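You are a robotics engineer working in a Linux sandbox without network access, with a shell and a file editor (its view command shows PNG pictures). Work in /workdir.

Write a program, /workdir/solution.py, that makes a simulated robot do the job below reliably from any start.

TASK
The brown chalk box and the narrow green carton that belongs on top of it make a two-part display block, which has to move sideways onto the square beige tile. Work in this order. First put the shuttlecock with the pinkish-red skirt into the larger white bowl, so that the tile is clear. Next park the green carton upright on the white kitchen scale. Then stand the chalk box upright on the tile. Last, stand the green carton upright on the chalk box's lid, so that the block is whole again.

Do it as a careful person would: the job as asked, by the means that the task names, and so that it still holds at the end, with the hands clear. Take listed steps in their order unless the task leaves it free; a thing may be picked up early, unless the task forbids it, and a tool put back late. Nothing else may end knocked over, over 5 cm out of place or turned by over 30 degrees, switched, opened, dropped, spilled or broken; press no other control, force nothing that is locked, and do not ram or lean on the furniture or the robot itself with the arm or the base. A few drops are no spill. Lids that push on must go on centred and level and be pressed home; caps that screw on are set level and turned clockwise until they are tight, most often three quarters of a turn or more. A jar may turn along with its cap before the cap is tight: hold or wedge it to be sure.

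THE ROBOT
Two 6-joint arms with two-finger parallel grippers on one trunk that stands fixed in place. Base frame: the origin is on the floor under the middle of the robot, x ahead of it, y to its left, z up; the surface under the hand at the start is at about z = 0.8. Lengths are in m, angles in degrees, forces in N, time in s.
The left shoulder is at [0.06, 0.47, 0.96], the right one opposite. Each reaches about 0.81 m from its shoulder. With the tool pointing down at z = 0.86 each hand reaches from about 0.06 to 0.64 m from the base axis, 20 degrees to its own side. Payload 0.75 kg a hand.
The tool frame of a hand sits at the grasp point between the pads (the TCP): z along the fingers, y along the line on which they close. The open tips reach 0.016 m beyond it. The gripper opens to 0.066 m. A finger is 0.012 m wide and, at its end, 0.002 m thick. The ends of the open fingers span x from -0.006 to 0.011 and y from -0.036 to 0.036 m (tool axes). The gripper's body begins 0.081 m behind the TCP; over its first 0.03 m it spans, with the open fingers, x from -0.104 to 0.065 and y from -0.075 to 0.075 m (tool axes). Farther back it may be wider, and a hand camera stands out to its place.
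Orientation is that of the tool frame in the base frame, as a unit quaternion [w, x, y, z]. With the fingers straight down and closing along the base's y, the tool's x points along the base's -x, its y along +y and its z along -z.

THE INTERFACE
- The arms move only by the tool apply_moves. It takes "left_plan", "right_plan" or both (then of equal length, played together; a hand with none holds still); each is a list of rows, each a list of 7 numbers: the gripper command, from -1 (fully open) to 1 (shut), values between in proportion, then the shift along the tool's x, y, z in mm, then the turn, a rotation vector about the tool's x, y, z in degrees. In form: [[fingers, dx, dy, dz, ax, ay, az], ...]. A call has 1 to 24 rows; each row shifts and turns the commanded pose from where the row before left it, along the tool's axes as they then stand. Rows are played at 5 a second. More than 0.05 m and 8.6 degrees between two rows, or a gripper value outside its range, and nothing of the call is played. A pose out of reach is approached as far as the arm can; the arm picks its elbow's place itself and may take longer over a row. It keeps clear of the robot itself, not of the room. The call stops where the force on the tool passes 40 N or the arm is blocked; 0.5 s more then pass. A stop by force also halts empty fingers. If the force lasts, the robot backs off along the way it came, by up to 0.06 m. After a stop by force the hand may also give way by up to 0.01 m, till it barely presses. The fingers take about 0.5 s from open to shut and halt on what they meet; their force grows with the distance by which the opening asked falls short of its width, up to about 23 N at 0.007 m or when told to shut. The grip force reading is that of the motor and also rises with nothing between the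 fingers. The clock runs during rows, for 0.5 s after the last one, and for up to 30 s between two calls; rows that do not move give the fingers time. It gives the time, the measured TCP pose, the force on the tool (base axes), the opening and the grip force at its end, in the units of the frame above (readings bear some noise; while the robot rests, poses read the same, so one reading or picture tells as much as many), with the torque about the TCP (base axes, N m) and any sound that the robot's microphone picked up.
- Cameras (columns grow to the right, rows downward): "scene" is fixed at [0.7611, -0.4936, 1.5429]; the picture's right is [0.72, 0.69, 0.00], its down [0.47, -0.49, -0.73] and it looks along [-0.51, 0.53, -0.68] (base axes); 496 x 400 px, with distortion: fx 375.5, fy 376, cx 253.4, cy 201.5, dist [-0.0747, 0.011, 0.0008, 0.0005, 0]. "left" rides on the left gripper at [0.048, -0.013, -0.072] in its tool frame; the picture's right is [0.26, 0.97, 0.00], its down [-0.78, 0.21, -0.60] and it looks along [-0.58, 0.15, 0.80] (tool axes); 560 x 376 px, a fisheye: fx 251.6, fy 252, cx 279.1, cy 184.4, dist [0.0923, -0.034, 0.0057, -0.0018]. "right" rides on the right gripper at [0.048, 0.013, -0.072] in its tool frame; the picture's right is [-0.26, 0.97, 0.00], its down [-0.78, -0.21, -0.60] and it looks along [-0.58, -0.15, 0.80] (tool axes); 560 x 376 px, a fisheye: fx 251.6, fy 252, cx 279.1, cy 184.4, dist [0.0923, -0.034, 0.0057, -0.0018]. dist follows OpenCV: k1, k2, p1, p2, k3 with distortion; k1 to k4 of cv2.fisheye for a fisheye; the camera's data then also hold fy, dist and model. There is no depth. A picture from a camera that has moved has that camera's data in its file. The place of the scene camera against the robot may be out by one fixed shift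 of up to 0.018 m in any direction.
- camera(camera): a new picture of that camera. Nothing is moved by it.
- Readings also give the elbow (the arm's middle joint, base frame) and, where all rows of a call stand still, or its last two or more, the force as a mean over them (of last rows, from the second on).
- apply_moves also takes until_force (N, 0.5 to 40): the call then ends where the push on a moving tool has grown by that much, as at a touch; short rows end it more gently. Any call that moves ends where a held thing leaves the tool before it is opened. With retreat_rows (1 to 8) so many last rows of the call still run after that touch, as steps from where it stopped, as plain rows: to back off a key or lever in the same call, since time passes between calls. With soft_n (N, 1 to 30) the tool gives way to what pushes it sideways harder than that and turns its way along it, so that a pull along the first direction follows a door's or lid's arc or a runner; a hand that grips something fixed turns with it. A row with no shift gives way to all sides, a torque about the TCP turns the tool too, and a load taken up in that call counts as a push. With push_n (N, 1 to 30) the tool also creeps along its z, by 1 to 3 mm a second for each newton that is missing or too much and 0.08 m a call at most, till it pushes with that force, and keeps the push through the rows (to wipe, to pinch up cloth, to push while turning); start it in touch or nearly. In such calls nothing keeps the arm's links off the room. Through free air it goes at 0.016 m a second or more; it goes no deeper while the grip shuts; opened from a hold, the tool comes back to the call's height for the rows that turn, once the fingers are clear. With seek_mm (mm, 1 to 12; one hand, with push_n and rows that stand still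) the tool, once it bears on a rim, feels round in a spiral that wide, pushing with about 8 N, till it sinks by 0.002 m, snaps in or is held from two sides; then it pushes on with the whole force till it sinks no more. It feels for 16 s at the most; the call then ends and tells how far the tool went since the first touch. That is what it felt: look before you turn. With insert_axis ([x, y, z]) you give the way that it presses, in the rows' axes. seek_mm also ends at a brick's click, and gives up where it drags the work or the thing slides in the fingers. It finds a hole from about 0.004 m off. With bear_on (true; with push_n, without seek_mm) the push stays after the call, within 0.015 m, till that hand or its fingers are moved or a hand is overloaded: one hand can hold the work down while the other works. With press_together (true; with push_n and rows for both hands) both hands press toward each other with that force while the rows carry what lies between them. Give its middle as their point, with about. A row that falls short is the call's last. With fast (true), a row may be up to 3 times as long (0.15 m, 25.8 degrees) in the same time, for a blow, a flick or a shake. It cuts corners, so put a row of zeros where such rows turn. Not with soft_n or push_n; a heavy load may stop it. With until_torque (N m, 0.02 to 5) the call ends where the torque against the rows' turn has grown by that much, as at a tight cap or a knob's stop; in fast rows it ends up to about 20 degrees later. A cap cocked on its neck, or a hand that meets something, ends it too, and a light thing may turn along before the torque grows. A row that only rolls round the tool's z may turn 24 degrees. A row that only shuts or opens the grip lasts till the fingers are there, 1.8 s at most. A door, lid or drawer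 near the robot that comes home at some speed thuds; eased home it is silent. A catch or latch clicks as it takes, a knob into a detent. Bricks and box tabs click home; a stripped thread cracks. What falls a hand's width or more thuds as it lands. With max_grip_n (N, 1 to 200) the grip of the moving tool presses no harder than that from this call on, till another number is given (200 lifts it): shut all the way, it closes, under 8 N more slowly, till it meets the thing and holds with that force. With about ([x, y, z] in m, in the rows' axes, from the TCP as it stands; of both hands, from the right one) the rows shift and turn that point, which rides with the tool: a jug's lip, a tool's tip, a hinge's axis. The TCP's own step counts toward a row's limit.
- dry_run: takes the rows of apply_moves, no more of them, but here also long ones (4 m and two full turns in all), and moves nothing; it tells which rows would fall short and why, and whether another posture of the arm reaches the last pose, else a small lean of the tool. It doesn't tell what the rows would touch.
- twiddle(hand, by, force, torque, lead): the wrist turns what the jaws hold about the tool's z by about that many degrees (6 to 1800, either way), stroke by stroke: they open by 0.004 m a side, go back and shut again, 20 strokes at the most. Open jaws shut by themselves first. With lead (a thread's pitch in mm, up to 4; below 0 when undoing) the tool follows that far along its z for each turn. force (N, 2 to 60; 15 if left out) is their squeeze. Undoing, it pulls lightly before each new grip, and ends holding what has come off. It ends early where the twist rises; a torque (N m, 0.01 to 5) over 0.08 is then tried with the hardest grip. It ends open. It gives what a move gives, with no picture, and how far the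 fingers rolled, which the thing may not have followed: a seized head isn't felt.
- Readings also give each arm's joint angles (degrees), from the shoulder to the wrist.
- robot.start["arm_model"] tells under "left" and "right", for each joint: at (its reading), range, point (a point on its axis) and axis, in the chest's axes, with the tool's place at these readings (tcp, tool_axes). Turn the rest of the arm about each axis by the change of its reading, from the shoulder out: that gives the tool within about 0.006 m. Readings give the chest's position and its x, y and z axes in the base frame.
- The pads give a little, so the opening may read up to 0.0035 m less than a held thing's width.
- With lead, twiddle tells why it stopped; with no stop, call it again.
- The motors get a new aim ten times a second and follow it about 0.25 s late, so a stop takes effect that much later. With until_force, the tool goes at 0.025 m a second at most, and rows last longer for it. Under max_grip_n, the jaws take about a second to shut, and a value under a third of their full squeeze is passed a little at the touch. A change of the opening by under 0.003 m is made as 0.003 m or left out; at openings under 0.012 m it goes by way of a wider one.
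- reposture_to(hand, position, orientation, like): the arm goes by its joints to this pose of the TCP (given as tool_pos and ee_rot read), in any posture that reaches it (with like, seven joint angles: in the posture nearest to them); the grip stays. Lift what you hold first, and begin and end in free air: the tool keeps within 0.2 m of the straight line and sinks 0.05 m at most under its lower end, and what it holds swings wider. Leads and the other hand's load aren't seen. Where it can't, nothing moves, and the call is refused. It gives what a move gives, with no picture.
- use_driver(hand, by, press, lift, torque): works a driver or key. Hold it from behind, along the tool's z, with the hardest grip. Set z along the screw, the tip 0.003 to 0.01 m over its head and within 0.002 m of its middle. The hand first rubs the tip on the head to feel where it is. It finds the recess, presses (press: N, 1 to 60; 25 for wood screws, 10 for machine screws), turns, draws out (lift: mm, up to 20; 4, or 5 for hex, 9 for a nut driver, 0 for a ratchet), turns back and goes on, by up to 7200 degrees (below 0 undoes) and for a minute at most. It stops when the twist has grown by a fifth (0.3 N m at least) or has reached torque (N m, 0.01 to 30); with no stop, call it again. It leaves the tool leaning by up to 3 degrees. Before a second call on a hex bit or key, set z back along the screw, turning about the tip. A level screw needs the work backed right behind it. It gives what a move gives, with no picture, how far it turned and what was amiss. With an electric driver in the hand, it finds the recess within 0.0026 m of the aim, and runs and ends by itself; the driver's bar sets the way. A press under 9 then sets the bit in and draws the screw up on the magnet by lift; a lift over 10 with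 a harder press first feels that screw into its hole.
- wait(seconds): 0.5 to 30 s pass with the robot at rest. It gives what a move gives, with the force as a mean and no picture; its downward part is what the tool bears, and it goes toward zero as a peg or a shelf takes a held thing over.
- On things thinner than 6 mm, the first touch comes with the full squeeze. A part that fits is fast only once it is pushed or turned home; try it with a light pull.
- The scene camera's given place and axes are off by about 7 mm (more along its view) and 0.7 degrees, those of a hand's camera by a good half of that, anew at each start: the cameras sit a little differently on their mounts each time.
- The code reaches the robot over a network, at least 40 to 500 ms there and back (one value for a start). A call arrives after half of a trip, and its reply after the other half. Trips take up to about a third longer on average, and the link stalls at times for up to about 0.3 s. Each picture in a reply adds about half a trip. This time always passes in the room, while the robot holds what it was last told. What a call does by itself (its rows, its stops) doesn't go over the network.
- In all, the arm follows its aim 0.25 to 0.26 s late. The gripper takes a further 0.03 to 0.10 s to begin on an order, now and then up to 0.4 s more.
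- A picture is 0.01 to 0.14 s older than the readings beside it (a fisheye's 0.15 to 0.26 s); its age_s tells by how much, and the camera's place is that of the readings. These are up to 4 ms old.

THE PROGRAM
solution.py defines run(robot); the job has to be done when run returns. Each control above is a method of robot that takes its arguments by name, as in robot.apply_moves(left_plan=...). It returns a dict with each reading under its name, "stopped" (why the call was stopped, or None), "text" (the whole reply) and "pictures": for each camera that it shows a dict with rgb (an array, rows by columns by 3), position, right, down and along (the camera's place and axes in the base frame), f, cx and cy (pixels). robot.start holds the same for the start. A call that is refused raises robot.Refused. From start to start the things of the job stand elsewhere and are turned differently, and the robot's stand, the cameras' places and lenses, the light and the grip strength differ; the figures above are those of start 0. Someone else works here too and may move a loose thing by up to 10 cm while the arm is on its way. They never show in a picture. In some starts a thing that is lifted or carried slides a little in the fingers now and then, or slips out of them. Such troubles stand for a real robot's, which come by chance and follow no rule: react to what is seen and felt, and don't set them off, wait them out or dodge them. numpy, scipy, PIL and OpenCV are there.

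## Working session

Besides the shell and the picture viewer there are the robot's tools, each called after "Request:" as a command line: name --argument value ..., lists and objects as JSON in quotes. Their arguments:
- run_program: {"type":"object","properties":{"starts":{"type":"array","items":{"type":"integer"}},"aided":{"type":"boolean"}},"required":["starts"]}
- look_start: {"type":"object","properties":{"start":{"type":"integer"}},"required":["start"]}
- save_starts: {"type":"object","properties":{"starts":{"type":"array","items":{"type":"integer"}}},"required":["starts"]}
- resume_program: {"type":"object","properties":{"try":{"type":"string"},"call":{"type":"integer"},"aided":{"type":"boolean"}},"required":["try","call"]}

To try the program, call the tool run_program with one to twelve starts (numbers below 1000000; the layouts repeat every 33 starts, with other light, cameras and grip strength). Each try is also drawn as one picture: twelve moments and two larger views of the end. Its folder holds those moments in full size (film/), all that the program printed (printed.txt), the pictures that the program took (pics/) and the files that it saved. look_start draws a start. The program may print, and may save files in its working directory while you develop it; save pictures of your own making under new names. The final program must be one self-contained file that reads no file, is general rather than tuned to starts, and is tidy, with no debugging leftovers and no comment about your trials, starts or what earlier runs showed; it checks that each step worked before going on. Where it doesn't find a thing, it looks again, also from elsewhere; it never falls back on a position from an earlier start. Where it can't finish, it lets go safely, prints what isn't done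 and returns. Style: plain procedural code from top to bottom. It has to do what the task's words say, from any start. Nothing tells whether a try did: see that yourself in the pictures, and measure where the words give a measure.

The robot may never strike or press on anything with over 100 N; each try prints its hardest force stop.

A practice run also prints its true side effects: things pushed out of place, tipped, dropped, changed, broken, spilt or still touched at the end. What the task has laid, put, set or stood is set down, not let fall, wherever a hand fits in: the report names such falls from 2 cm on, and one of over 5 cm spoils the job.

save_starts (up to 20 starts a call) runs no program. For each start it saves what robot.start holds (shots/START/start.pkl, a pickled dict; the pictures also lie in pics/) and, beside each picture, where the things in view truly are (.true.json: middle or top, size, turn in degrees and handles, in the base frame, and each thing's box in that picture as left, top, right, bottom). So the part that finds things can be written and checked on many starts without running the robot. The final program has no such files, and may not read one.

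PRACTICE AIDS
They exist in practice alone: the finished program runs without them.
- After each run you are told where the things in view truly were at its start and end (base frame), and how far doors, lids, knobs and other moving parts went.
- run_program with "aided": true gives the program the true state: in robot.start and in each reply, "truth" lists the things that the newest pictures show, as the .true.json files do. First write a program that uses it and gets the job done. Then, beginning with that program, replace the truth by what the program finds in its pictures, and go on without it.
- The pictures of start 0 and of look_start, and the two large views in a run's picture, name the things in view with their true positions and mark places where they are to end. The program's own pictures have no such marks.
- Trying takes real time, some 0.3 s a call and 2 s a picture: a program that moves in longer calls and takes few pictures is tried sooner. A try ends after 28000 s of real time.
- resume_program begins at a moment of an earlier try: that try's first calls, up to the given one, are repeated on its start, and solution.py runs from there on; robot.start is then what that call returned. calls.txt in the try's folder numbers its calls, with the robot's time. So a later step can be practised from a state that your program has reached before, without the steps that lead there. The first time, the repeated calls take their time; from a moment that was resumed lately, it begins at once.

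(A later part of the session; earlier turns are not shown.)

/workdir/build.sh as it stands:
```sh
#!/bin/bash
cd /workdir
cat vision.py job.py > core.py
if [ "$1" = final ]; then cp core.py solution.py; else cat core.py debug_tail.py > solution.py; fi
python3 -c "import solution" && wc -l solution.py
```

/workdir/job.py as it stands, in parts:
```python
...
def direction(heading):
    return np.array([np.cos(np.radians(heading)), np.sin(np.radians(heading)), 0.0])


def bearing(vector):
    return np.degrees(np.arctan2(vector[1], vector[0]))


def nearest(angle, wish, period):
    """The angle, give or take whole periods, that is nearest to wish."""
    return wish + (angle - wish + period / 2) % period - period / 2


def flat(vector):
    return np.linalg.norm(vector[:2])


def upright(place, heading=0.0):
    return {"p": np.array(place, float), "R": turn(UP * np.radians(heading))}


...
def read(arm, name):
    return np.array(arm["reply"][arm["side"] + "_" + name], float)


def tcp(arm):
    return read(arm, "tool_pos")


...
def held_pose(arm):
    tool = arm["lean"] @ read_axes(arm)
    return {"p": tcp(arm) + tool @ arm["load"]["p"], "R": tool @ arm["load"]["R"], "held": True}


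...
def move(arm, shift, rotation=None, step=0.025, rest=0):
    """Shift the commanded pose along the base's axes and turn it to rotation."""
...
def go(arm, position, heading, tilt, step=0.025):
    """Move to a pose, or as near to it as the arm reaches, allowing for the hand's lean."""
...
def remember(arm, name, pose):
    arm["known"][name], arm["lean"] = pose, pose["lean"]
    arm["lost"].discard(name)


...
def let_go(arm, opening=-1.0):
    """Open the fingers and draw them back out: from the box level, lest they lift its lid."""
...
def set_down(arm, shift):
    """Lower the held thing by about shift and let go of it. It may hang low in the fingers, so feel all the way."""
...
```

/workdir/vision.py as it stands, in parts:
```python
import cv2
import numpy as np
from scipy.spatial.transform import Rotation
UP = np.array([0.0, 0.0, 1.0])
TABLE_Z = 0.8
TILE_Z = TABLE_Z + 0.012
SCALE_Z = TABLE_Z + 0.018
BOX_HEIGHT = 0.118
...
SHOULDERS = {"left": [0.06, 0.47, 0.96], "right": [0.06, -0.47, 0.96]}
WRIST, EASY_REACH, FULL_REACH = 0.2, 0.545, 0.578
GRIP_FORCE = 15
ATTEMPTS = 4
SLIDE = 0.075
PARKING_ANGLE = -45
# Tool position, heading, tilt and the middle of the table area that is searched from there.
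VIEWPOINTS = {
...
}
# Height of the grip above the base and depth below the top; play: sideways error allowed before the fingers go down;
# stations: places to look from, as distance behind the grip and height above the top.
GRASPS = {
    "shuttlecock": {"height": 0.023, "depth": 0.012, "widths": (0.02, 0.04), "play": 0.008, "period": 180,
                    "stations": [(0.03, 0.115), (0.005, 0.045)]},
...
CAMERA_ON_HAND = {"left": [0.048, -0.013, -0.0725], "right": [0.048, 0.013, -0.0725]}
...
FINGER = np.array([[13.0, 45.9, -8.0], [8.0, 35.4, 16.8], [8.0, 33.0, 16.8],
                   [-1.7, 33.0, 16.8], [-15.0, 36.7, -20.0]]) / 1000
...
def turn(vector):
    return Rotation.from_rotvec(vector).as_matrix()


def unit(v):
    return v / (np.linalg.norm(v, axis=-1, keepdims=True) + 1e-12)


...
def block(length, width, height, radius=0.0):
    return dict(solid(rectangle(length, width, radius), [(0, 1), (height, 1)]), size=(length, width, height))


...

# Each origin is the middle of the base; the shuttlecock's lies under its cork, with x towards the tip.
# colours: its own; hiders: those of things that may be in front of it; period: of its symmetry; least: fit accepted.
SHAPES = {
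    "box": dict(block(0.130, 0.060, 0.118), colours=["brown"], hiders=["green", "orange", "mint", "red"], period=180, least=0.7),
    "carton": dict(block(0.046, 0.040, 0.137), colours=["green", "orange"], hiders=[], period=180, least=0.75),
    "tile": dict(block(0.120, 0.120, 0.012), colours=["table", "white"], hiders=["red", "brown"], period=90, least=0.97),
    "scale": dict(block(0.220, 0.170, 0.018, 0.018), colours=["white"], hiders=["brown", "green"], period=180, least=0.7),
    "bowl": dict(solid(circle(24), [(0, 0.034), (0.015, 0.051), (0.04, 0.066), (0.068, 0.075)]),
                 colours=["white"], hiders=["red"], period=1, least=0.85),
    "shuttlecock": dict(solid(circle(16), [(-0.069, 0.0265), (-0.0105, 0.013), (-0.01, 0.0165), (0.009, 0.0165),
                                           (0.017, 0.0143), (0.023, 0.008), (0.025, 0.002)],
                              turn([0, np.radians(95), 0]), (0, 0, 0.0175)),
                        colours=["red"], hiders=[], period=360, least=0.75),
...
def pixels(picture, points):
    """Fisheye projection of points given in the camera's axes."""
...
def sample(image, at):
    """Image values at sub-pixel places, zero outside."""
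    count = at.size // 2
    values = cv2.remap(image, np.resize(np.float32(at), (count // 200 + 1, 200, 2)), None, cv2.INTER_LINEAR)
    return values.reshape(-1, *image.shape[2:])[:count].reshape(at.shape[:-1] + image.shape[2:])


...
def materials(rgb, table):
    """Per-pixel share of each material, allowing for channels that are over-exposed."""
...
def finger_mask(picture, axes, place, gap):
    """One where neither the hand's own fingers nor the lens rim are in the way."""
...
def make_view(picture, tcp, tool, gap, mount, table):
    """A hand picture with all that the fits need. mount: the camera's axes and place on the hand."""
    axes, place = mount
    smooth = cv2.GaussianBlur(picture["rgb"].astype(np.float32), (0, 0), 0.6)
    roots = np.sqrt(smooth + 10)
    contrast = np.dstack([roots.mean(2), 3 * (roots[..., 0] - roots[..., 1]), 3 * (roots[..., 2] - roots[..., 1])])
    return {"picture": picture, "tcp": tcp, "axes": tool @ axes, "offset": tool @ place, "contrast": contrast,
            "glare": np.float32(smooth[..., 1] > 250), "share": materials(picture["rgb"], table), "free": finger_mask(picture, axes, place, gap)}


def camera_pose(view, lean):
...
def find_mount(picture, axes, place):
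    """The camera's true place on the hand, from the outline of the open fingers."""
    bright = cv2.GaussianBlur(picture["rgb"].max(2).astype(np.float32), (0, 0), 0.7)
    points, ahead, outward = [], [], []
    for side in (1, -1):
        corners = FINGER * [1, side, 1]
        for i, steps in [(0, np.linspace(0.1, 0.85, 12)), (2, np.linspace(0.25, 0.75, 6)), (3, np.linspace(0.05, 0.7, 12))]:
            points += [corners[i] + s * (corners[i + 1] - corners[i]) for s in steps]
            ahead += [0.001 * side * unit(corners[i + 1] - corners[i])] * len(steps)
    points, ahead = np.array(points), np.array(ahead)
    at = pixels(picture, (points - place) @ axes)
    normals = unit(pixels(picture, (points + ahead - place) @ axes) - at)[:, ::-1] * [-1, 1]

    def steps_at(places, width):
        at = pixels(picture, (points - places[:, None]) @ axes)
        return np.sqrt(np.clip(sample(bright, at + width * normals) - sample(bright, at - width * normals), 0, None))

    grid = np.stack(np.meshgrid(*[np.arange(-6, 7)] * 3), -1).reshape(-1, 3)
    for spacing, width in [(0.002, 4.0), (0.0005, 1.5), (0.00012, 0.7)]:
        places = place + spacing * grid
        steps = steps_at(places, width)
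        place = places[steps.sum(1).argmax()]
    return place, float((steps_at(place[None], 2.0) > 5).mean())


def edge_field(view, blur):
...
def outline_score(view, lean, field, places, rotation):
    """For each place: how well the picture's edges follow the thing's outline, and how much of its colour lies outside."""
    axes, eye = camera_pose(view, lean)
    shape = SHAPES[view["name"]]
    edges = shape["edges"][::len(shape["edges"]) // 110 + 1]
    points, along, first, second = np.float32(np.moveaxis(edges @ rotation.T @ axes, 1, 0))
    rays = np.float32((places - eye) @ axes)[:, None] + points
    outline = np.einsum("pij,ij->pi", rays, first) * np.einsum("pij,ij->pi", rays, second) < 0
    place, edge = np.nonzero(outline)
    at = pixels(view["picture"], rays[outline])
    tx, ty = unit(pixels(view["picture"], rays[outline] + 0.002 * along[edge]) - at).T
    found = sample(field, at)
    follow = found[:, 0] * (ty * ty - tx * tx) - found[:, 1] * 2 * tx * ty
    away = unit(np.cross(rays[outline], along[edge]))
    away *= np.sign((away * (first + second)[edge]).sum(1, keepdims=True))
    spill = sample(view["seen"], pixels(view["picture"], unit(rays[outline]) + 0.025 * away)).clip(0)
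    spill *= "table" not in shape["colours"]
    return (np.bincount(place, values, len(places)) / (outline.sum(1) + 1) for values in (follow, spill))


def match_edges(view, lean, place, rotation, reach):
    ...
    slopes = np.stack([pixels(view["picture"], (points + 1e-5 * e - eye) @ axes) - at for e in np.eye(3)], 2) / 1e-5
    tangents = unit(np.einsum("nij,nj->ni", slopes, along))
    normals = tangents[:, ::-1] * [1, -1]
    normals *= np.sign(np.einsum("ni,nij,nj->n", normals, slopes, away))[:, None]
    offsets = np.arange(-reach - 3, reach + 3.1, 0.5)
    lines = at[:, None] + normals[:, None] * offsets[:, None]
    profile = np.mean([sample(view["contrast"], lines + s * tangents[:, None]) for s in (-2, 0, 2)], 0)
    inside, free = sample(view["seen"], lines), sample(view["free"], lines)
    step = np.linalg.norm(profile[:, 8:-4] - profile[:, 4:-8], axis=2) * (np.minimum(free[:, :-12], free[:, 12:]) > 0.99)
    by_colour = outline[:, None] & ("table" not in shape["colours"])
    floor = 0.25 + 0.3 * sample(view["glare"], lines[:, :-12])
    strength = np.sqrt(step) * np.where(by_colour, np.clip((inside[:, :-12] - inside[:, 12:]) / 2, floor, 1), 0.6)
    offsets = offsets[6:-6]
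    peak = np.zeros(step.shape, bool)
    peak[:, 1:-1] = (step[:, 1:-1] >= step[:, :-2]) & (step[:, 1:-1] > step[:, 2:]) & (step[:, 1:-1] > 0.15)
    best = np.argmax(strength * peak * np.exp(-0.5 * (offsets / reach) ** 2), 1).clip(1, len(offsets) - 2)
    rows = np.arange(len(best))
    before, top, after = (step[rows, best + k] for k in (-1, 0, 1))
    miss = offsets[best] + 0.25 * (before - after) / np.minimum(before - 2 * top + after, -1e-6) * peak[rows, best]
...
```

```bash
cd /workdir && cat job.py
```

```text
def tool_axes(heading, tilt):
    """Fingers down, leaning by tilt towards heading and closing across it."""
    return Rotation.from_euler("ZY", [heading, 180 - tilt], degrees=True).as_matrix()


def direction(heading):
    return np.array([np.cos(np.radians(heading)), np.sin(np.radians(heading)), 0.0])


def bearing(vector):
    return np.degrees(np.arctan2(vector[1], vector[0]))


def nearest(angle, wish, period):
    """The angle, give or take whole periods, that is nearest to wish."""
    return wish + (angle - wish + period / 2) % period - period / 2


def flat(vector):
    return np.linalg.norm(vector[:2])


def upright(place, heading=0.0):
    return {"p": np.array(place, float), "R": turn(UP * np.radians(heading))}


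def picture_axes(picture):
    return Rotation.from_matrix(np.array([picture["right"], picture["down"], picture["along"]], float).T).as_matrix()


def read(arm, name):
    return np.array(arm["reply"][arm["side"] + "_" + name], float)


def tcp(arm):
    return read(arm, "tool_pos")


def read_axes(arm):
    return Rotation.from_quat(np.roll(read(arm, "ee_rot"), -1)).as_matrix()


def outward(arm, place):
    return bearing(place - arm["shoulder"])


def holding(arm):
    return arm["load"] is not None and read(arm, "finger_gap") > arm["load"]["gap"] - 0.008


def held_pose(arm):
    tool = arm["lean"] @ read_axes(arm)
    return {"p": tcp(arm) + tool @ arm["load"]["p"], "R": tool @ arm["load"]["R"], "held": True}


def make_arm(robot, side, known, lost):
    """All that is kept about one arm.

    aim: the commanded axes; lean: how the hand truly leans from its readings.
    Both arms share known, the last pose of each thing, and lost, the things that have to be searched for.
    """
    arm = {"robot": robot, "side": side, "known": known, "lost": lost, "reply": robot.start,
           "shoulder": np.array(SHOULDERS[side]), "grip": -1.0, "lean": np.eye(3), "load": None}
    picture = robot.start["pictures"][side]
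    arm["aim"] = read_axes(arm)
    axes = arm["aim"].T @ picture_axes(picture)
    arm["given place"] = (picture["position"] - tcp(arm)) @ arm["aim"]
    arm["mount"] = axes, find_mount(picture, axes, np.array(CAMERA_ON_HAND[side]))[0]
    arm["table"] = table_colour(picture)
    return arm


def move(arm, shift, rotation=None, step=0.025, rest=0):
    """Shift the commanded pose along the base's axes and turn it to rotation."""
    start = arm["aim"]
    arm["aim"] = start if rotation is None else rotation
    swing = Rotation.from_matrix(start.T @ arm["aim"]).as_rotvec()
    count = int(np.ceil(max(1, np.linalg.norm(shift) / step, np.degrees(np.linalg.norm(swing)) / 6)))
    rows = [[*(1000 * shift @ start @ turn(swing * i / count) / count), *np.degrees(swing / count)] for i in range(count)]
    rows = [[float(v) for v in [arm["grip"], *row]] for row in rows + [[0] * 6] * rest]
    for i in range(0, len(rows), 24):
        arm["reply"] = arm["robot"].apply_moves(**{arm["side"] + "_plan": rows[i:i + 24]}, max_grip_n=GRIP_FORCE)
        if arm["reply"]["stopped"]:
            break
    if arm["reply"]["stopped"] or Rotation.from_matrix(arm["aim"].T @ read_axes(arm)).magnitude() > 0.15:
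        arm["aim"] = read_axes(arm)
        raise RuntimeError(arm["reply"]["stopped"] or "the arm has fallen short")


def stretch(arm, position, rotation):
    return np.linalg.norm(position - WRIST * rotation[:, 2] - arm["shoulder"])


def least_tilt(arm, floor, goals):
    """The least tilt from floor on with which the arm easily reaches each (position, heading), or else the best one."""
    def excess(tilt):
        return max(EASY_REACH, *(stretch(arm, position, tool_axes(heading, tilt)) for position, heading in goals))

    return min(range(floor, 52, 2), key=lambda tilt: excess(tilt) + 0.0007 * tilt)


def within_reach(arm, position, rotation):
    position = np.array(position, float)
    while stretch(arm, position, rotation) > FULL_REACH and flat(position - arm["shoulder"]) > 0.2:
        position -= 0.002 * direction(outward(arm, position))
    return position


def go(arm, position, heading, tilt, step=0.025):
    """Move to a pose, or as near to it as the arm reaches, allowing for the hand's lean."""
    rotation = arm["lean"].T @ tool_axes(heading, tilt)
    position = within_reach(arm, position, rotation)
    now = nearest(bearing(arm["aim"][:, 1]) - 90, outward(arm, tcp(arm)), 360)
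    then = nearest(heading, outward(arm, position), 360)
    if abs(then - now) > 130:
        move(arm, (position - tcp(arm)) / 2, tool_axes((now + then) / 2, tilt), step)
    move(arm, position - tcp(arm), rotation, step, rest=1)
    if np.linalg.norm(position - tcp(arm)) > 0.03:
        move(arm, position - tcp(arm), rest=1)


def rise(arm, height):
    """Go up until the tool is at least at this height."""
    for _ in range(3):
        if tcp(arm)[2] < height:
            move(arm, within_reach(arm, [*tcp(arm)[:2], height + 0.012], arm["aim"]) - tcp(arm), step=0.015)


def withdraw(arm):
    """Go up and back towards the shoulder, out of the other arm's way."""
    rise(arm, max(1.1, tcp(arm)[2] + 0.02))
    spare = flat(tcp(arm) - arm["shoulder"]) - 0.36
    if spare > 0.02:
        move(arm, -spare * direction(outward(arm, tcp(arm))), step=0.02)


def look(arm):
    picture = arm["robot"].camera(camera=arm["side"])["pictures"][arm["side"]]
    tool = picture_axes(picture) @ arm["mount"][0].T
    view = make_view(picture, picture["position"] - tool @ arm["given place"], tool, float(read(arm, "finger_gap")),
                     arm["mount"], arm["table"])
    return without(view, arm["lean"], arm["load"]["name"], held_pose(arm)) if holding(arm) else view


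def find(arm, view, name, guesses, radius, slack):
    """The pose of a thing that is seen within radius of a guess, or None. slack: degrees that the lean may change."""
    view = aspect(view, name)
    pose = max((search(view, arm["lean"], slack, guess, radius) for guess in guesses), key=lambda pose: pose["merit"])
    return pose if pose["match"] > SHAPES[name]["least"] else None


def remember(arm, name, pose):
    arm["known"][name], arm["lean"] = pose, pose["lean"]
    arm["lost"].discard(name)


def observe(arm, name, slack=2.0, view=None):
    """Whether a thing is seen around where it last was."""
    pose = find(arm, view or look(arm), name, [arm["known"][name]], 0.12, slack)
    arm["lost"].add(name)
    if pose:
        remember(arm, name, pose)
    return pose is not None


def survey(arm, name, levels, attempt):
    """If a thing is lost, look for it on these levels from one viewpoint after another."""
    viewpoints = VIEWPOINTS[arm["side"]]
    for index in range(attempt, attempt + len(viewpoints)):
        if name not in arm["lost"]:
            return
        position, heading, tilt, middle = viewpoints[index % len(viewpoints)]
        if np.linalg.norm(position - tcp(arm)) > 0.03:
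            rise(arm, 1.07)
            go(arm, position, heading, arm["load"]["tilt"] if holding(arm) else tilt)
        pose = find(arm, look(arm), name, [upright([*middle, z]) for z in levels], 0.24, 2.5)
        if pose:
            remember(arm, name, pose)
    if name in arm["lost"]:
        raise RuntimeError(f"the {name} is not to be seen")


def home_in(arm, name, side_angle, floor_tilt, goals):
    """Come down over a thing, looking at each station. Gives the point to grip, the heading and the tilt."""
    grasp, known = GRASPS[name], arm["known"]
    stage, nudges, heading = 0, 0, None
    for _ in range(20):
        point = known[name]["p"] + UP * grasp["height"]
        if heading is None:
            heading = nearest(bearing(known[name]["R"][:, 0]), outward(arm, point) + side_angle, grasp["period"])
            tilt = least_tilt(arm, floor_tilt, [(point + UP * (grasp["depth"] + 0.035), heading), *goals])
        back, height = grasp["stations"][stage]
        station = point + UP * (grasp["depth"] + height) - back * direction(heading)
        if nudges:
            station[2] = max(station[2] - 0.004, tcp(arm)[2] - 0.002)
        go(arm, station, heading, tilt if stage else min(tilt, 30))
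        if not observe(arm, name, 2.0 if stage < 2 else 1.0):
            if stage == 0:
                raise RuntimeError(f"the {name} is not where it was")
            stage, nudges = 0, 0
            continue
        moved = known[name]["p"] + UP * grasp["height"] - point
        turned = nearest(bearing(known[name]["R"][:, 0]) - heading, 0, grasp["period"])
        point, heading = point + moved, heading + turned
        if flat(moved) > (0.012 if stage > 1 else 0.035) or abs(turned) > 15:
            stage, nudges, heading = 0, 0, None
        elif stage < len(grasp["stations"]) - 1:
            stage += 1
        elif abs((point - tcp(arm)) @ direction(heading + 90)) < grasp["play"] and abs(turned) < 6:
            return point, heading - turned, tilt
        else:
            stage, nudges = (stage, nudges + 1) if nudges < 3 else (1, 0)
    raise RuntimeError(f"the hand does not settle over the {name}")


def enter(arm, name, point):
    """Lower the open fingers past the thing's top in short steps. Gives whether they got by without meeting it."""
    for height in (0.018, 0.011, 0.004):
        goal = point + UP * (GRASPS[name]["depth"] + height)
        move(arm, goal - tcp(arm), step=0.006)
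        if tcp(arm)[2] > goal[2] + 0.003 and read(arm, "wrist_force")[2] > 11:
            rise(arm, goal[2] + 0.045)
            return False
    move(arm, point - tcp(arm), step=0.01)
    return True


def take(arm, name, side_angle, floor_tilt, goals=()):
    """Grip a thing from above, with a tilt that also reaches the goals, and lift it."""
    arm["grip"], arm["load"] = -1.0, None
    for _ in range(3):
        point, heading, tilt = home_in(arm, name, side_angle, floor_tilt, goals)
        if enter(arm, name, point):
            break
    else:
        raise RuntimeError(f"a finger keeps meeting the top of the {name}")
    arm["grip"] = 1.0
    move(arm, 0 * UP, rest=2)
    gap, (least, most) = read(arm, "finger_gap"), GRASPS[name]["widths"]
    if not least < gap < most:
        raise RuntimeError(f"the fingers have missed the {name}")
    pose, tool = arm["known"][name], tool_axes(heading, tilt)
    lengthwise = nearest(heading, bearing(pose["R"][:, 0]), 180) + 90 * (name == "carton" and gap > 0.0412)
    arm["load"] = {"name": name, "p": (pose["p"] - tcp(arm)) @ tool * [1, 0, 1], "heading": heading, "tilt": tilt,
                   "R": tool.T @ turn(UP * np.radians(lengthwise)), "from": pose["p"], "gap": gap}
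    arm["lost"].add(name)
    rise(arm, tcp(arm)[2] + 0.04)


def carry(arm, base, heading):
    """Bring the base of the held thing to a place."""
    load = arm["load"]
    go(arm, base - tool_axes(heading, load["tilt"]) @ load["p"], heading, load["tilt"], step=0.02)
    if not holding(arm):
        raise RuntimeError(f"the {load['name']} has slipped out")


def lift_to(arm, level):
    rise(arm, tcp(arm)[2] + level - held_pose(arm)["p"][2])


def hover(arm, name, spot, heading, aside, heights):
    """Bring the held thing over spot(pose) of another thing, looking at that first from the side, then from above."""
    known, over, doubted = arm["known"], False, False
    for _ in range(7):
        carry(arm, spot(known[name]) + (UP * heights[1] if over else aside + UP * heights[0]), heading)
        seen = observe(arm, name)
        if not seen and not over:
            raise RuntimeError(f"the {name} is not where it was")
        if over and (seen or doubted) and flat(spot(known[name]) - held_pose(arm)["p"]) < 0.018:
            return spot(known[name])
        over, doubted = seen or doubted, doubted or not seen
    raise RuntimeError(f"the hand does not settle over the {name}")


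def let_go(arm, opening=-1.0):
    """Open the fingers and draw them back out: from the box level, lest they lift its lid."""
    name, pose = arm["load"]["name"], held_pose(arm)
    remember(arm, name, dict(upright(pose["p"], bearing(pose["R"][:, 0])), lean=arm["lean"]))
    arm["grip"], arm["load"] = opening, None
    move(arm, 0 * UP, rest=2)
    back = -arm["aim"][:, 2]
    move(arm, 0.1 * unit(back * [1, 1, 0]) if name == "box" else (GRASPS[name]["depth"] + 0.06) * back, step=0.012)
    arm["grip"] = -1.0


def set_down(arm, shift):
    """Lower the held thing by about shift and let go of it. It may hang low in the fingers, so feel all the way."""
    level, firm = tcp(arm)[2] + shift[2], 18
    move(arm, shift * [1, 1, 0] - 0.004 * UP)
    for _ in range(int(-shift[2] / 0.004) + 12):
        push = read(arm, "wrist_force")[2]
        near = tcp(arm)[2] < level + 0.01
        if push > (firm if near else 18):
            break
        if not near:
            firm = np.clip(push + 6, 9, 18)
        move(arm, -0.004 * UP)
    else:
        raise RuntimeError(f"the {arm['load']['name']} finds nothing to stand on")
    move(arm, (push - 5) / 2000 * UP)
    let_go(arm)


def watch(right, left, name, levels, attempt):
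    """Put the right hand where it sees a thing from the side that faces away from the left arm."""
    for index in range(4):
        survey(right, name, levels, attempt + index // 2)
        place = right["known"][name]["p"]
        heading = outward(left, place) + 148 - 12 * (attempt % 2)
        position = place * [1, 1, 0] - 0.22 * direction(heading) + 1.07 * UP
        rise(right, 1.0)
        go(right, position, heading, 30)
        if observe(right, name) and flat(right["known"][name]["p"] - place) < 0.04:
            return
    raise RuntimeError(f"the {name} is not to be seen")


def stand_on(right, left, support, height):
    """Stand what the left hand holds on the middle of another thing, guided by the right hand's camera.

    The thing waits short of the support, where it hides none of it, and then goes over it.
    """
    known, name = left["known"], left["load"]["name"]
    offset, over, doubted = 0 * UP, False, False
    lift_to(left, known[support]["p"][2] + height + SLIDE - 0.01)
    for _ in range(9):
        before = known[support]["p"]
        goal = before + UP * height - offset
        heading = outward(left, goal)
        short = 0.11 * direction(heading)
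        if support == "box":
            heading += np.clip(nearest(bearing(known[support]["R"][:, 0]) - heading, 0, 90), -20, 20)
        carry(left, goal + 0.04 * UP if over else goal + SLIDE * UP - short, heading)
        view, held = look(right), held_pose(left)
        guesses = [dict(held, p=held["p"] + offset - slide * UP) for slide in (0, 0.018, 0.036, 0.054)]
        thing = find(right, view, name, guesses, 0.03 if over else 0.06, 0.3)
        if not thing:
            raise RuntimeError(f"the {name} is not seen in the hand")
        offset = thing["p"] - held["p"]
        seen = observe(right, support, 0.3, without(view, right["lean"], name, thing))
        if not seen and not over:
            raise RuntimeError(f"the {support} is not where it was")
        if flat(known[support]["p"] - before) > 0.06:
            raise RuntimeError(f"the {support} has been moved")
        shift = known[support]["p"] + UP * height - thing["p"]
        if over and (seen or doubted) and flat(shift) < 0.01:
            break
        over, doubted = seen or doubted, doubted or not seen
    else:
        raise RuntimeError(f"the {name} does not settle over the {support}")
    set_down(left, shift)
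    left["lost"].discard(support)
    withdraw(left)
    known[name] = upright(known[support]["p"] + UP * height, bearing(thing["R"][:, 0]))
    if not observe(right, name, 0.3) or flat(known[name]["p"] - known[support]["p"]) > 0.02:
        raise RuntimeError(f"the {name} does not stand on the {support}")


def shuttlecock_in_bowl(right, heading):
    """Whether the skirt's red shows inside the bowl."""
    known = right["known"]
    go(right, known["bowl"]["p"] + 0.17 * UP - 0.02 * direction(heading), heading, 10)
    view = look(right)
    if not observe(right, "bowl", view=view):
        raise RuntimeError("the bowl is not where it was")
    axes, eye = camera_pose(view, right["lean"])
    inside = known["bowl"]["p"] + 0.03 * UP + np.concatenate([circle(16) * r for r in (0.008, 0.02, 0.032, 0.044)])
    at = pixels(view["picture"], (inside - eye) @ axes)
    return np.mean(sample(aspect(view, "shuttlecock")["seen"], at) > 0) > 0.15


def put_shuttlecock_in_bowl(right, left, attempt):
    known = right["known"]
    survey(right, "bowl", [TABLE_Z], attempt)
    if not holding(right):
        if attempt > 0 and shuttlecock_in_bowl(right, outward(right, known["bowl"]["p"])):
            return
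        survey(right, "shuttlecock", [TILE_Z, TABLE_Z] if attempt else [TILE_Z], attempt)
        known.setdefault("tile", upright([*known["shuttlecock"]["p"][:2], TABLE_Z]))
        right["lost"].discard("tile")
        take(right, "shuttlecock", 0, 10)
    heading = right["load"]["heading"]
    to_cork = 0.024 * held_pose(right)["R"][:, 0]
    lift_to(right, TABLE_Z + 0.1)
    aside = 0.12 * direction(nearest(heading + 90, bearing(tcp(right) - known["bowl"]["p"]), 180)) - 0.03 * direction(heading)
    middle = hover(right, "bowl", lambda bowl: bowl["p"] + to_cork, heading, aside, (0.14, 0.1))
    carry(right, middle + 0.05 * UP, heading)
    carry(right, middle + 0.019 * UP, heading)
    let_go(right, -0.4)
    right["lost"].add("shuttlecock")
    if not shuttlecock_in_bowl(right, heading):
        raise RuntimeError("the shuttlecock is not in the bowl")


def pan(scale):
    """The middle of the scale's pan, which lies beyond its display."""
    return scale["p"] + 0.018 * scale["R"][:, 0] * np.sign(scale["R"][0, 0]) + UP * (SCALE_Z - TABLE_Z)


def park_carton_on_scale(right, left, attempt):
    known = left["known"]
    survey(left, "scale", [TABLE_Z], attempt)
    if not holding(left):
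        if attempt == 0:
            survey(left, "box", [TABLE_Z], attempt)
            known["carton"] = upright([*known["box"]["p"][:2], TABLE_Z + BOX_HEIGHT], bearing(known["box"]["R"][:, 0]))
            left["lost"].discard("carton")
        survey(left, "carton", [TABLE_Z + BOX_HEIGHT, SCALE_Z, TABLE_Z], attempt)
        take(left, "carton", 0, 22)
    heading, tilt = outward(left, pan(known["scale"])) + PARKING_ANGLE, left["load"]["tilt"]
    aside = -0.08 * direction(heading)
    lift_to(left, TABLE_Z + BOX_HEIGHT + SLIDE - 0.01)
    carry(left, pan(known["scale"]) + aside + UP * (held_pose(left)["p"][2] - SCALE_Z), heading)
    middle = hover(left, "scale", pan, heading, aside, (SLIDE + 0.02, SLIDE))
    set_down(left, middle - held_pose(left)["p"])
    go(left, middle - 0.09 * direction(heading) + 0.2 * UP, heading, tilt)
    view = look(left)
    if not (observe(left, "carton", view=view)
            and observe(left, "scale", view=without(view, left["lean"], "carton", known["carton"]))
            and flat(known["carton"]["p"] - pan(known["scale"])) < 0.035):
        raise RuntimeError("the carton does not stand on the scale")


def stand_box_on_tile(right, left, attempt):
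    known = left["known"]
    if attempt == 0:
        watch(right, left, "tile", [TABLE_Z], attempt)
    if not holding(left):
        survey(left, "box", [TABLE_Z, TILE_Z], attempt)
        rise(left, 1.01)
        goal = known["tile"]["p"] + UP * 0.16
        take(left, "box", 0, 22, [(goal, outward(left, goal))])
    if attempt > 0:
        withdraw(left)
        watch(right, left, "tile", [TABLE_Z], attempt)
    stand_on(right, left, "tile", TILE_Z - TABLE_Z)


def stand_carton_on_box(right, left, attempt):
    known = left["known"]
    watch(right, left, "box", [TILE_Z], attempt)
    if not holding(left):
        survey(left, "carton", [SCALE_Z, TILE_Z + BOX_HEIGHT, TABLE_Z], attempt)
        rise(left, max(1.01, known["carton"]["p"][2] + 0.17))
        goal = known["box"]["p"] + UP * (BOX_HEIGHT + 0.14)
        parked = flat(known["carton"]["p"] - known["scale"]["p"]) < 0.1
        take(left, "carton", PARKING_ANGLE if parked else 0, 26, [(goal, outward(left, goal))])
    stand_on(right, left, "box", BOX_HEIGHT)


def back_off(arm):
    """After a mishap: open empty fingers and draw back."""
    move(arm, 0 * UP, rest=3)
    if not holding(arm):
        arm["grip"], arm["load"] = -1.0, None
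        move(arm, 0 * UP, rest=2)
    withdraw(arm)


def put_back(arm):
    """Set down what is still held where it was taken."""
    if holding(arm):
        place = arm["load"]["from"]
        carry(arm, np.array([*place[:2], max(held_pose(arm)["p"][2], place[2] + 0.04)]), arm["load"]["heading"])
        set_down(arm, place - held_pose(arm)["p"])
        withdraw(arm)


def tried(robot, action, *arguments):
    try:
        action(*arguments)
    except (RuntimeError, robot.Refused) as trouble:
        print(f"{action.__name__.replace('_', ' ')}: {trouble}")
        return False
    return True


def run(robot):
    known, lost = {}, set(SHAPES)
    right, left = (make_arm(robot, side, known, lost) for side in ("right", "left"))
    tried(robot, go, left, *VIEWPOINTS["left"][0][:3])
    steps = [put_shuttlecock_in_bowl, park_carton_on_scale, stand_box_on_tile, stand_carton_on_box]
    for index, step in enumerate(steps):
        arm = left if index else right
        for attempt in range(ATTEMPTS):
            if tried(robot, step, right, left, attempt):
                break
            tried(robot, back_off, arm)
        else:
            tried(robot, put_back, arm)
            print("Not done:", ", ".join(step.__name__.replace("_", " ") for step in steps[index:]))
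            return
    print("Done.")
```

```bash
cd /workdir && cat debug_tail.py && cat inject.py && ls && awk 'length > 120 {print FILENAME": "FNR": "length}' vision.py job.py
```

```text
# ---- DEBUG (not part of the final program) ----
import pickle as _pickle, copy as _copy, traceback as _tb, builtins as _b
np.set_printoptions(precision=1, suppress=True, linewidth=200)
_LOG, _T, _CTX, _LINES = [], {}, {"step": ""}, []
_NM = {"box": "chalk box", "carton": "gel carton", "tile": "swatch tile", "scale": "kitchen scale", "bowl": "mixing bowl", "shuttlecock": "pink shuttlecock"}
def _p(*a): _LINES.append(" ".join(str(x) for x in a))
def print(*a):
    _p("!!", *a); _b.print("#%d" % _CTX["n"], " ".join(str(x) for x in a)[:110])
def _i(v): return "[" + " ".join("%d" % round(x) for x in v) + "]"
def _note(r):
    for t in r.get("truth") or []:
        if "centre" in t and "yaw" in t:
            old = _T.get(t["name"])
            if old is not None and t["name"] in _NM.values() and np.linalg.norm(np.subtract(old["centre"], t["centre"])) > 0.0025:
                _CTX["true"] = _CTX.get("true", "") + " {%s %s %.0f/%d}" % (t["name"].split()[-1][:6], _i(np.array(t["centre"]) * 1e3), t["yaw"], t["tilt"])
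                if np.linalg.norm(np.subtract(old["centre"], t["centre"])) > 0.015 and _CTX.get("load") != t["name"]: print("JUMP", t["name"], old["centre"], old["yaw"], "->", t["centre"], t["yaw"], "tilt", t["tilt"])
            _T[t["name"]] = t
def _base(n):
    o = _T.get(_NM[n])
    if o is None: return None
    if n == "shuttlecock":
        return np.array(o["centre"]) + 0.022 * direction(o["yaw"] + 103) - 0.019 * UP, o["yaw"] + 103
    return np.array([*o["centre"][:2], o["foot_top_z"][0]]), o["yaw"] + (90 if n == "scale" else 0)
def _show(n, pose):
    b = _base(n)
    err = "" if b is None else "err %s %.0f" % (_i((pose["p"] - b[0]) * 1e3), nearest(bearing(pose["R"][:, 0]) - b[1], 0, SHAPES[n]["period"]))
    return "%s %s %.0f/%.0f e%.2f f%.2f sh%.2f m%.2f %s" % (n, _i(pose["p"] * 1e3), bearing(pose["R"][:, 0]), np.degrees(np.arccos(min(1, pose["R"][2, 2]))), pose["edges"], pose["fill"], pose["shown"], pose["match"], err)
_move, _look, _find, _search, _run = move, look, find, search, run
def move(arm, shift, *a, **k):
    _CTX["load"] = arm["load"] and _NM[arm["load"]["name"]]
    try: _move(arm, shift, *a, **k)
    finally:
        _p(" mv", arm["side"][0], "#%d" % _CTX["n"], _i(shift * 1e3), "->", _i(read(arm, "tool_pos") * 1e3), "F", _i(read(arm, "wrist_force")), "g%.1f" % (1e3 * read(arm, "finger_gap")), "J", _i(read(arm, "joint angles")[3:]), "N%.0f" % read(arm, "grasp_force"), _CTX.pop("true", ""))
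def look(arm):
    v = _look(arm)
    _CTX["look"] = {"side": arm["side"], "n": _CTX["n"], "picture": v["picture"], "tcp": v["tcp"], "tool": v["axes"] @ arm["mount"][0].T, "gap": float(read(arm, "finger_gap")), "mount": arm["mount"], "table": arm["table"], "T": dict(_T)}
    return v
def search(view, lean, slack, guess, radius):
    pose = _search(view, lean, slack, guess, radius)
    if _CTX["pose"] is None or pose["merit"] > _CTX["pose"]["merit"]: _CTX["pose"], _CTX["guess"] = pose, guess
    return pose
def find(arm, view, name, guesses, radius, slack):
    lean, _CTX["pose"] = arm["lean"], None
    pose = _find(arm, view, name, guesses, radius, slack)
    guess = _CTX["guess"]
    _LOG.append(dict(_CTX["look"], name=name, guess=guess, radius=radius, slack=slack, lean=lean, pose=_CTX["pose"], ok=pose is not None, free=np.packbits(view["free"] > 0.5)))
    _p("FIND", len(_LOG) - 1, arm["side"][0], "r%.2f" % radius, "lean", Rotation.from_matrix(_CTX["pose"]["lean"]).as_rotvec(degrees=True)[:2], _show(name, _CTX["pose"]), "" if pose else "REJECTED")
    return pose
class _Proxy:
    def __init__(self, robot): self._r = robot; self.start = robot.start; self.Refused = robot.Refused; _CTX["n"] = 0; _note(robot.start)
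    def __getattr__(self, name):
        def call(**k):
            r = getattr(self._r, name)(**k); _CTX["n"] += 1; _note(r)
            extra = [l for l in r.get("text", "").split("\n") if l and not l.startswith(("t:", "left_", "right_", "chest", "truth", "left joints allow", "right joints allow", "stops so far"))]
            if extra and name != "camera": _p("   TEXT", " | ".join(extra)[:200])
            return r
        return call
def run(robot):
    try: _run(_Proxy(robot))
    finally:
        _pickle.dump(_LOG, open("log.pkl", "wb")); open("log.txt", "w").write("\n".join(_LINES) + "\n")

# fault injection: falsify what is remembered, as if the thing had been moved after it was seen
_remember, _RNG, _CNT = remember, None, {}
def remember(arm, name, pose):
    global _RNG
    if _RNG is None:
        _RNG = np.random.default_rng(int(abs(tcp(arm)).sum() * 1e5))
        _CTX["when"] = {"shuttlecock": [_RNG.integers(1, 3)], "bowl": [_RNG.integers(1, 3)], "scale": [_RNG.integers(1, 3)],
                        "carton": [_RNG.integers(1, 3), _RNG.integers(8, 11)], "box": [_RNG.integers(2, 4), _RNG.integers(11, 14)], "tile": [_RNG.integers(1, 4)]}
    _remember(arm, name, pose)
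    _CNT[name] = _CNT.get(name, 0) + 1
    _CTX.setdefault("pending", {})
    if _CNT[name] in _CTX["when"][name]: _CTX["pending"][name] = True
_go = go
def go(arm, position, heading, tilt, step=0.025):
    # the arm goes to where the thing "was": shift both the goal and the memory
    import inspect
    frames = [f for f in inspect.stack()[1:4] if f.function in ("home_in", "hover", "stand_on", "watch")]
    if frames:
        f = frames[0]; name = f.frame.f_locals["support" if f.function == "stand_on" else "name"]
        if _CTX.get("pending", {}).pop(name, False):
            d = _RNG.uniform(0.05, 0.1) * direction(_RNG.uniform(0, 360)); a = _RNG.uniform(-30, 30)
            old = arm["known"][name]; arm["known"][name] = dict(old, p=old["p"] + d, R=turn(UP * np.radians(a)) @ old["R"])
            position = position + d
            import ctypes
            for var in ("point", "before", "place"):
                if var in f.frame.f_locals and f.function != "hover":
                    f.frame.f_locals[var] = f.frame.f_locals[var] + d
                    ctypes.pythonapi.PyFrame_LocalsToFast(ctypes.py_object(f.frame), ctypes.c_int(0))
            _p("INJECT", f.function, name, _i(d * 1e3), round(a))
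    _go(arm, position, heading, tilt, step)
build.sh
core.py
dbg.py
debug_tail.py
e1.py
e2.py
e3.py
e4.py
e5.py
e6.py
e7.py
ev.py
ex.py
ex2.py
ex3.py
ex4.py
ex5.py
ex6.py
ex7.py
exp1.py
fin.py
geo.py
inject.py
job.py
k2.py
kin.py
lg.sh
mont.py
neg.py
old_aided.py
pics
rp.py
runs
shots
slides.py
solution.py
st.py
start0
summ.py
t1.py
v
vision.py
vision_v1.py
vl.py
vlog.py
zoom.py
vision.py: 102: 129
vision.py: 104: 121
vision.py: 105: 122
vision.py: 182: 145
vision.py: 219: 124
vision.py: 267: 123
vision.py: 308: 121
job.py: 81: 122
job.py: 388: 126
```

```bash
cd /workdir && cp vision.py vision_013.py && cp job.py job_013.py && python3 - <<'EOF'
import re
v = open('vision.py').read()
j = open('job.py').read()

def sub(s, old, new):
    assert s.count(old) == 1, (s.count(old), old)
    return s.replace(old, new)

v = sub(v, "import cv2\n", '''"""Clear the tile and move the two-part display block onto it.

The right hand puts the shuttlecock into the bowl and then serves as a camera; the left hand moves carton and box.
Things are found by fitting their shapes to the colours and edges in the hand cameras' pictures. Each fit also tells
how the hand truly leans from its readings.
"""
import cv2
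''')
v = sub(v, '''WRIST, EASY_REACH, FULL_REACH = 0.2, 0.545, 0.578
GRIP_FORCE = 15
ATTEMPTS = 4
SLIDE = 0.075
PARKING_ANGLE = -45
''', '''WRIST = 0.2  # from the wrist to the grasp point
EASY_REACH, FULL_REACH = 0.545, 0.578  # from the shoulder to the wrist
GRIP_FORCE = 15
ATTEMPTS = 4
SLIDE = 0.075  # room kept under a carried thing, which may slide down in the fingers
PARKING_ANGLE = -45  # the hand's heading over the scale, from the line that leads out from the shoulder

''')
v = sub(v, '''}
# Height of the grip above the base and depth below the top; play: sideways error allowed before the fingers go down;
# stations: places to look from, as distance behind the grip and height above the top.
''', '''}

# height: of the grip above the base; depth: below the top; widths: of a good grip; period: of the headings that serve;
# play: sideways error allowed before the fingers go down; stations: places to look from, behind and above the top.
''')
v = sub(v, '''}
CAMERA_ON_HAND''', '''}

CAMERA_ON_HAND''')
v = sub(v, '''# Each origin is the middle of the base; the shuttlecock's lies under its cork, with x towards the tip.
# colours: its own; hiders: those of things that may be in front of it; period: of its symmetry; least: fit accepted.
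SHAPES = {
    "box": dict(block(0.130, 0.060, 0.118), colours=["brown"], hiders=["green", "orange", "mint", "red"], period=180, least=0.7),
    "carton": dict(block(0.046, 0.040, 0.137), colours=["green", "orange"], hiders=[], period=180, least=0.75),
    "tile": dict(block(0.120, 0.120, 0.012), colours=["table", "white"], hiders=["red", "brown"], period=90, least=0.97),
    "scale": dict(block(0.220, 0.170, 0.018, 0.018), colours=["white"], hiders=["brown", "green"], period=180, least=0.7),
''', '''# Each origin is the middle of the base; the shuttlecock's lies under its cork, with x towards the tip.
# colours: its own; hiders: those of things that may be in front of it; period: of its symmetry; least: fit accepted.
SHAPES = {
    "box": dict(block(0.130, 0.060, BOX_HEIGHT),
                colours=["brown"], hiders=["green", "orange", "mint", "red"], period=180, least=0.7),
    "carton": dict(block(0.046, 0.040, 0.137),
                   colours=["green", "orange"], hiders=[], period=180, least=0.75),
    "tile": dict(block(0.120, 0.120, TILE_Z - TABLE_Z),
                 colours=["table", "white"], hiders=["red", "brown"], period=90, least=0.97),
    "scale": dict(block(0.220, 0.170, SCALE_Z - TABLE_Z, 0.018),
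                  colours=["white"], hiders=["brown", "green"], period=180, least=0.7),
''')
v = sub(v, '''    return {"picture": picture, "tcp": tcp, "axes": tool @ axes, "offset": tool @ place, "contrast": contrast,
            "glare": np.float32(smooth[..., 1] > 250), "share": materials(picture["rgb"], table), "free": finger_mask(picture, axes, place, gap)}
''', '''    return {"picture": picture, "tcp": tcp, "axes": tool @ axes, "offset": tool @ place, "contrast": contrast,
            "glare": np.float32(smooth[..., 1] > 250), "share": materials(picture["rgb"], table),
            "free": finger_mask(picture, axes, place, gap)}
''')
v = sub(v, '''    points, ahead, outward = [], [], []
    for side in (1, -1):
        corners = FINGER * [1, side, 1]
        for i, steps in [(0, np.linspace(0.1, 0.85, 12)), (2, np.linspace(0.25, 0.75, 6)), (3, np.linspace(0.05, 0.7, 12))]:
            points += [corners[i] + s * (corners[i + 1] - corners[i]) for s in steps]
            ahead += [0.001 * side * unit(corners[i + 1] - corners[i])] * len(steps)
''', '''    points, ahead = [], []
    for side in (1, -1):
        corners = FINGER * [1, side, 1]
        for i, first, last, count in [(0, 0.1, 0.85, 12), (2, 0.25, 0.75, 6), (3, 0.05, 0.7, 12)]:
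            points += [corners[i] + s * (corners[i + 1] - corners[i]) for s in np.linspace(first, last, count)]
            ahead += [0.001 * side * unit(corners[i + 1] - corners[i])] * count
''')
v = sub(v, '''    def steps_at(places, width):
        at = pixels(picture, (points - places[:, None]) @ axes)
        return np.sqrt(np.clip(sample(bright, at + width * normals) - sample(bright, at - width * normals), 0, None))

    grid = np.stack(np.meshgrid(*[np.arange(-6, 7)] * 3), -1).reshape(-1, 3)
    for spacing, width in [(0.002, 4.0), (0.0005, 1.5), (0.00012, 0.7)]:
        places = place + spacing * grid
        steps = steps_at(places, width)
        place = places[steps.sum(1).argmax()]
    return place, float((steps_at(place[None], 2.0) > 5).mean())
''', '''    grid = np.stack(np.meshgrid(*[np.arange(-6, 7)] * 3), -1).reshape(-1, 3)
    for spacing, width in [(0.002, 4.0), (0.0005, 1.5), (0.00012, 0.7)]:
        places = place + spacing * grid
        at = pixels(picture, (points - places[:, None]) @ axes)
        steps = sample(bright, at + width * normals) - sample(bright, at - width * normals)
        place = places[np.sqrt(steps.clip(0)).sum(1).argmax()]
    return place
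''')
v = sub(v, '''[:, ::-1] * [-1, 1]

    grid''', '''[:, ::-1] * [-1, 1]
    grid''')
v = sub(v, '''"""For each place: how well the picture's edges follow the thing's outline, and how much of its colour lies outside."""''',
           '''"""For each place: how well the picture's edges follow the thing's outline, and how much of its colour spills."""''')
v = sub(v, '''    step = np.linalg.norm(profile[:, 8:-4] - profile[:, 4:-8], axis=2) * (np.minimum(free[:, :-12], free[:, 12:]) > 0.99)
''', '''    step = np.linalg.norm(profile[:, 8:-4] - profile[:, 4:-8], axis=2)
    step *= np.minimum(free[:, :-12], free[:, 12:]) > 0.99
''')

j = sub(j, "find_mount(picture, axes, np.array(CAMERA_ON_HAND[side]))[0]", "find_mount(picture, axes, np.array(CAMERA_ON_HAND[side]))")
j = sub(j, '''    rows = [[*(1000 * shift @ start @ turn(swing * i / count) / count), *np.degrees(swing / count)] for i in range(count)]
''', '''    rows = [[*(1000 * shift @ start @ turn(swing * i / count) / count), *np.degrees(swing / count)]
            for i in range(count)]
''')
j = sub(j, '''    aside = 0.12 * direction(nearest(heading + 90, bearing(tcp(right) - known["bowl"]["p"]), 180)) - 0.03 * direction(heading)
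''', '''    across = nearest(heading + 90, bearing(tcp(right) - known["bowl"]["p"]), 180)
    aside = 0.12 * direction(across) - 0.03 * direction(heading)
''')

# set_down: take base and place, remember the place
j = sub(j, '''def let_go(arm, opening=-1.0):
    """Open the fingers and draw them back out: from the box level, lest they lift its lid."""
    name, pose = arm["load"]["name"], held_pose(arm)
    remember(arm, name, dict(upright(pose["p"], bearing(pose["R"][:, 0])), lean=arm["lean"]))
''', '''def let_go(arm, place, opening=-1.0):
    """Leave the held thing at a place and draw the fingers back out: from the box level, lest they lift its lid."""
    name = arm["load"]["name"]
    remember(arm, name, dict(upright(place, bearing(held_pose(arm)["R"][:, 0])), lean=arm["lean"]))
''')
j = sub(j, '''def set_down(arm, shift):
    """Lower the held thing by about shift and let go of it. It may hang low in the fingers, so feel all the way."""
    level, firm = tcp(arm)[2] + shift[2], 18
''', '''def set_down(arm, base, place):
    """Lower the held thing from base to place and let go. It may hang low in the fingers, so feel all the way."""
    shift = place - base
    level, firm = tcp(arm)[2] + shift[2], 18
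''')
j = sub(j, '''    move(arm, (push - 5) / 2000 * UP)
    let_go(arm)
''', '''    move(arm, (push - 5) / 2000 * UP)
    let_go(arm, place)
''')
j = sub(j, '''        shift = known[support]["p"] + UP * height - thing["p"]
        if over and (seen or doubted) and flat(shift) < 0.01:
''', '''        place = known[support]["p"] + UP * height
        if over and (seen or doubted) and flat(place - thing["p"]) < 0.01:
''')
j = sub(j, '''    set_down(left, shift)
''', '''    set_down(left, thing["p"], place)
''')
j = sub(j, '''    known[name] = upright(known[support]["p"] + UP * height, bearing(thing["R"][:, 0]))
''', '''    known[name] = upright(place, bearing(thing["R"][:, 0]))
''')
j = sub(j, "    let_go(right, -0.4)\n", "    let_go(right, middle, -0.4)\n")
j = sub(j, 'set_down(left, middle - held_pose(left)["p"])', 'set_down(left, held_pose(left)["p"], middle)')
j = sub(j, 'set_down(arm, place - held_pose(arm)["p"])', 'set_down(arm, held_pose(arm)["p"], place)')
open('vision.py','w').write(v); open('job.py','w').write(j)
EOF
awk 'length > 120 {print FILENAME": "FNR": "length}' vision.py job.py; ./build.sh; grep -n "find_mount" *.py | grep -v "^core\|^solution\|_013\|_v1"
```

```text
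960 solution.py
dbg.py:13:    pl,q=V.find_mount(p,ax,np.array(V.CAMERA_ON_HAND[cam])); return (ax,pl),q
job.py:70:    arm["mount"] = axes, find_mount(picture, axes, np.array(CAMERA_ON_HAND[side]))
vision.py:228:def find_mount(picture, axes, place):
```

```bash
cd /workdir && sed -i 's/pl,q=V.find_mount(p,ax,np.array(V.CAMERA_ON_HAND\[cam\])); return (ax,pl),q/pl=V.find_mount(p,ax,np.array(V.CAMERA_ON_HAND[cam])); return (ax,pl),1/' dbg.py && sed -n 13p dbg.py && ./build.sh && cat fin.py slides.py | head -60
```

```text
    pl=V.find_mount(p,ax,np.array(V.CAMERA_ON_HAND[cam])); return (ax,pl),1
960 solution.py
"""fin.py runs: observer errors relative to the support, and final offsets"""
import re,glob,sys,numpy as np
for a in sys.argv[1:]:
  for d in sorted(glob.glob(f'runs/{a}*')):
    t=open(d+'/log.txt').read(); out=[]
    F=[(m[1],m[2],float(m[3]),np.array(m[4].split(),float),int(m[5]),'REJ' in m[6]) for m in re.finditer(r'FIND \d+ r r(\S+) lean \[.*?\] (\w+) .* m(\S+) err \[(.*?)\] (\S+)(.*)',t)]
    for a,b in zip(F,F[1:]):
        if a[0] in('0.03','0.06'): out.append('%s%s m%.2f/%.2f'%(a[1][0],(a[3]-b[3]).astype(int).tolist(),a[2],b[2])+' REJ'*(a[5] or b[5]))
    print(d[5:],' '.join(out).replace(', ',' '))
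import re,glob,sys
for a in sys.argv[1:]:
  for d in sorted(glob.glob(f'runs/{a}*')):
    try: lines=open(d+'/log.txt').read().split('\n')
    except FileNotFoundError: continue
    out=[]; cur=None; zs={'box':858,'carton':986,'shuttl':831}; pg={'l':66,'r':66}
    for l in lines:
        m=re.match(r' mv (\w) #(\d+) \[.*?\] -> \[(\S+) (\S+) (\S+)\] F .* g([\d.]+) J',l)
        if not m: continue
        s,n,z,g=m[1],int(m[2]),int(m[5]),float(m[6])
        up={k:int(v) for k,v in re.findall(r'\{(\w+) \[\S+ \S+ (\S+)\]',l)}; zs.update(up)
        if cur is None and pg[s]>64 and 20<g<63 and '[0 0 0]' in l:
            name='shuttl' if s=='r' else 'box' if g>52 else 'carton'; cur=[s,name,z-zs[name],[],g]
        elif cur and s==cur[0]:
            if abs(g-cur[4])>5: out.append(f"{cur[1][:3]}({' '.join(map(str,cur[3][:5]))}{' OUT' if g<cur[4] else ''})"); cur=None
            elif cur[1] in up: cur[3].append(z-zs[cur[1]]-cur[2])
        pg[s]=g
    print(d[5:],' '.join(out))
```

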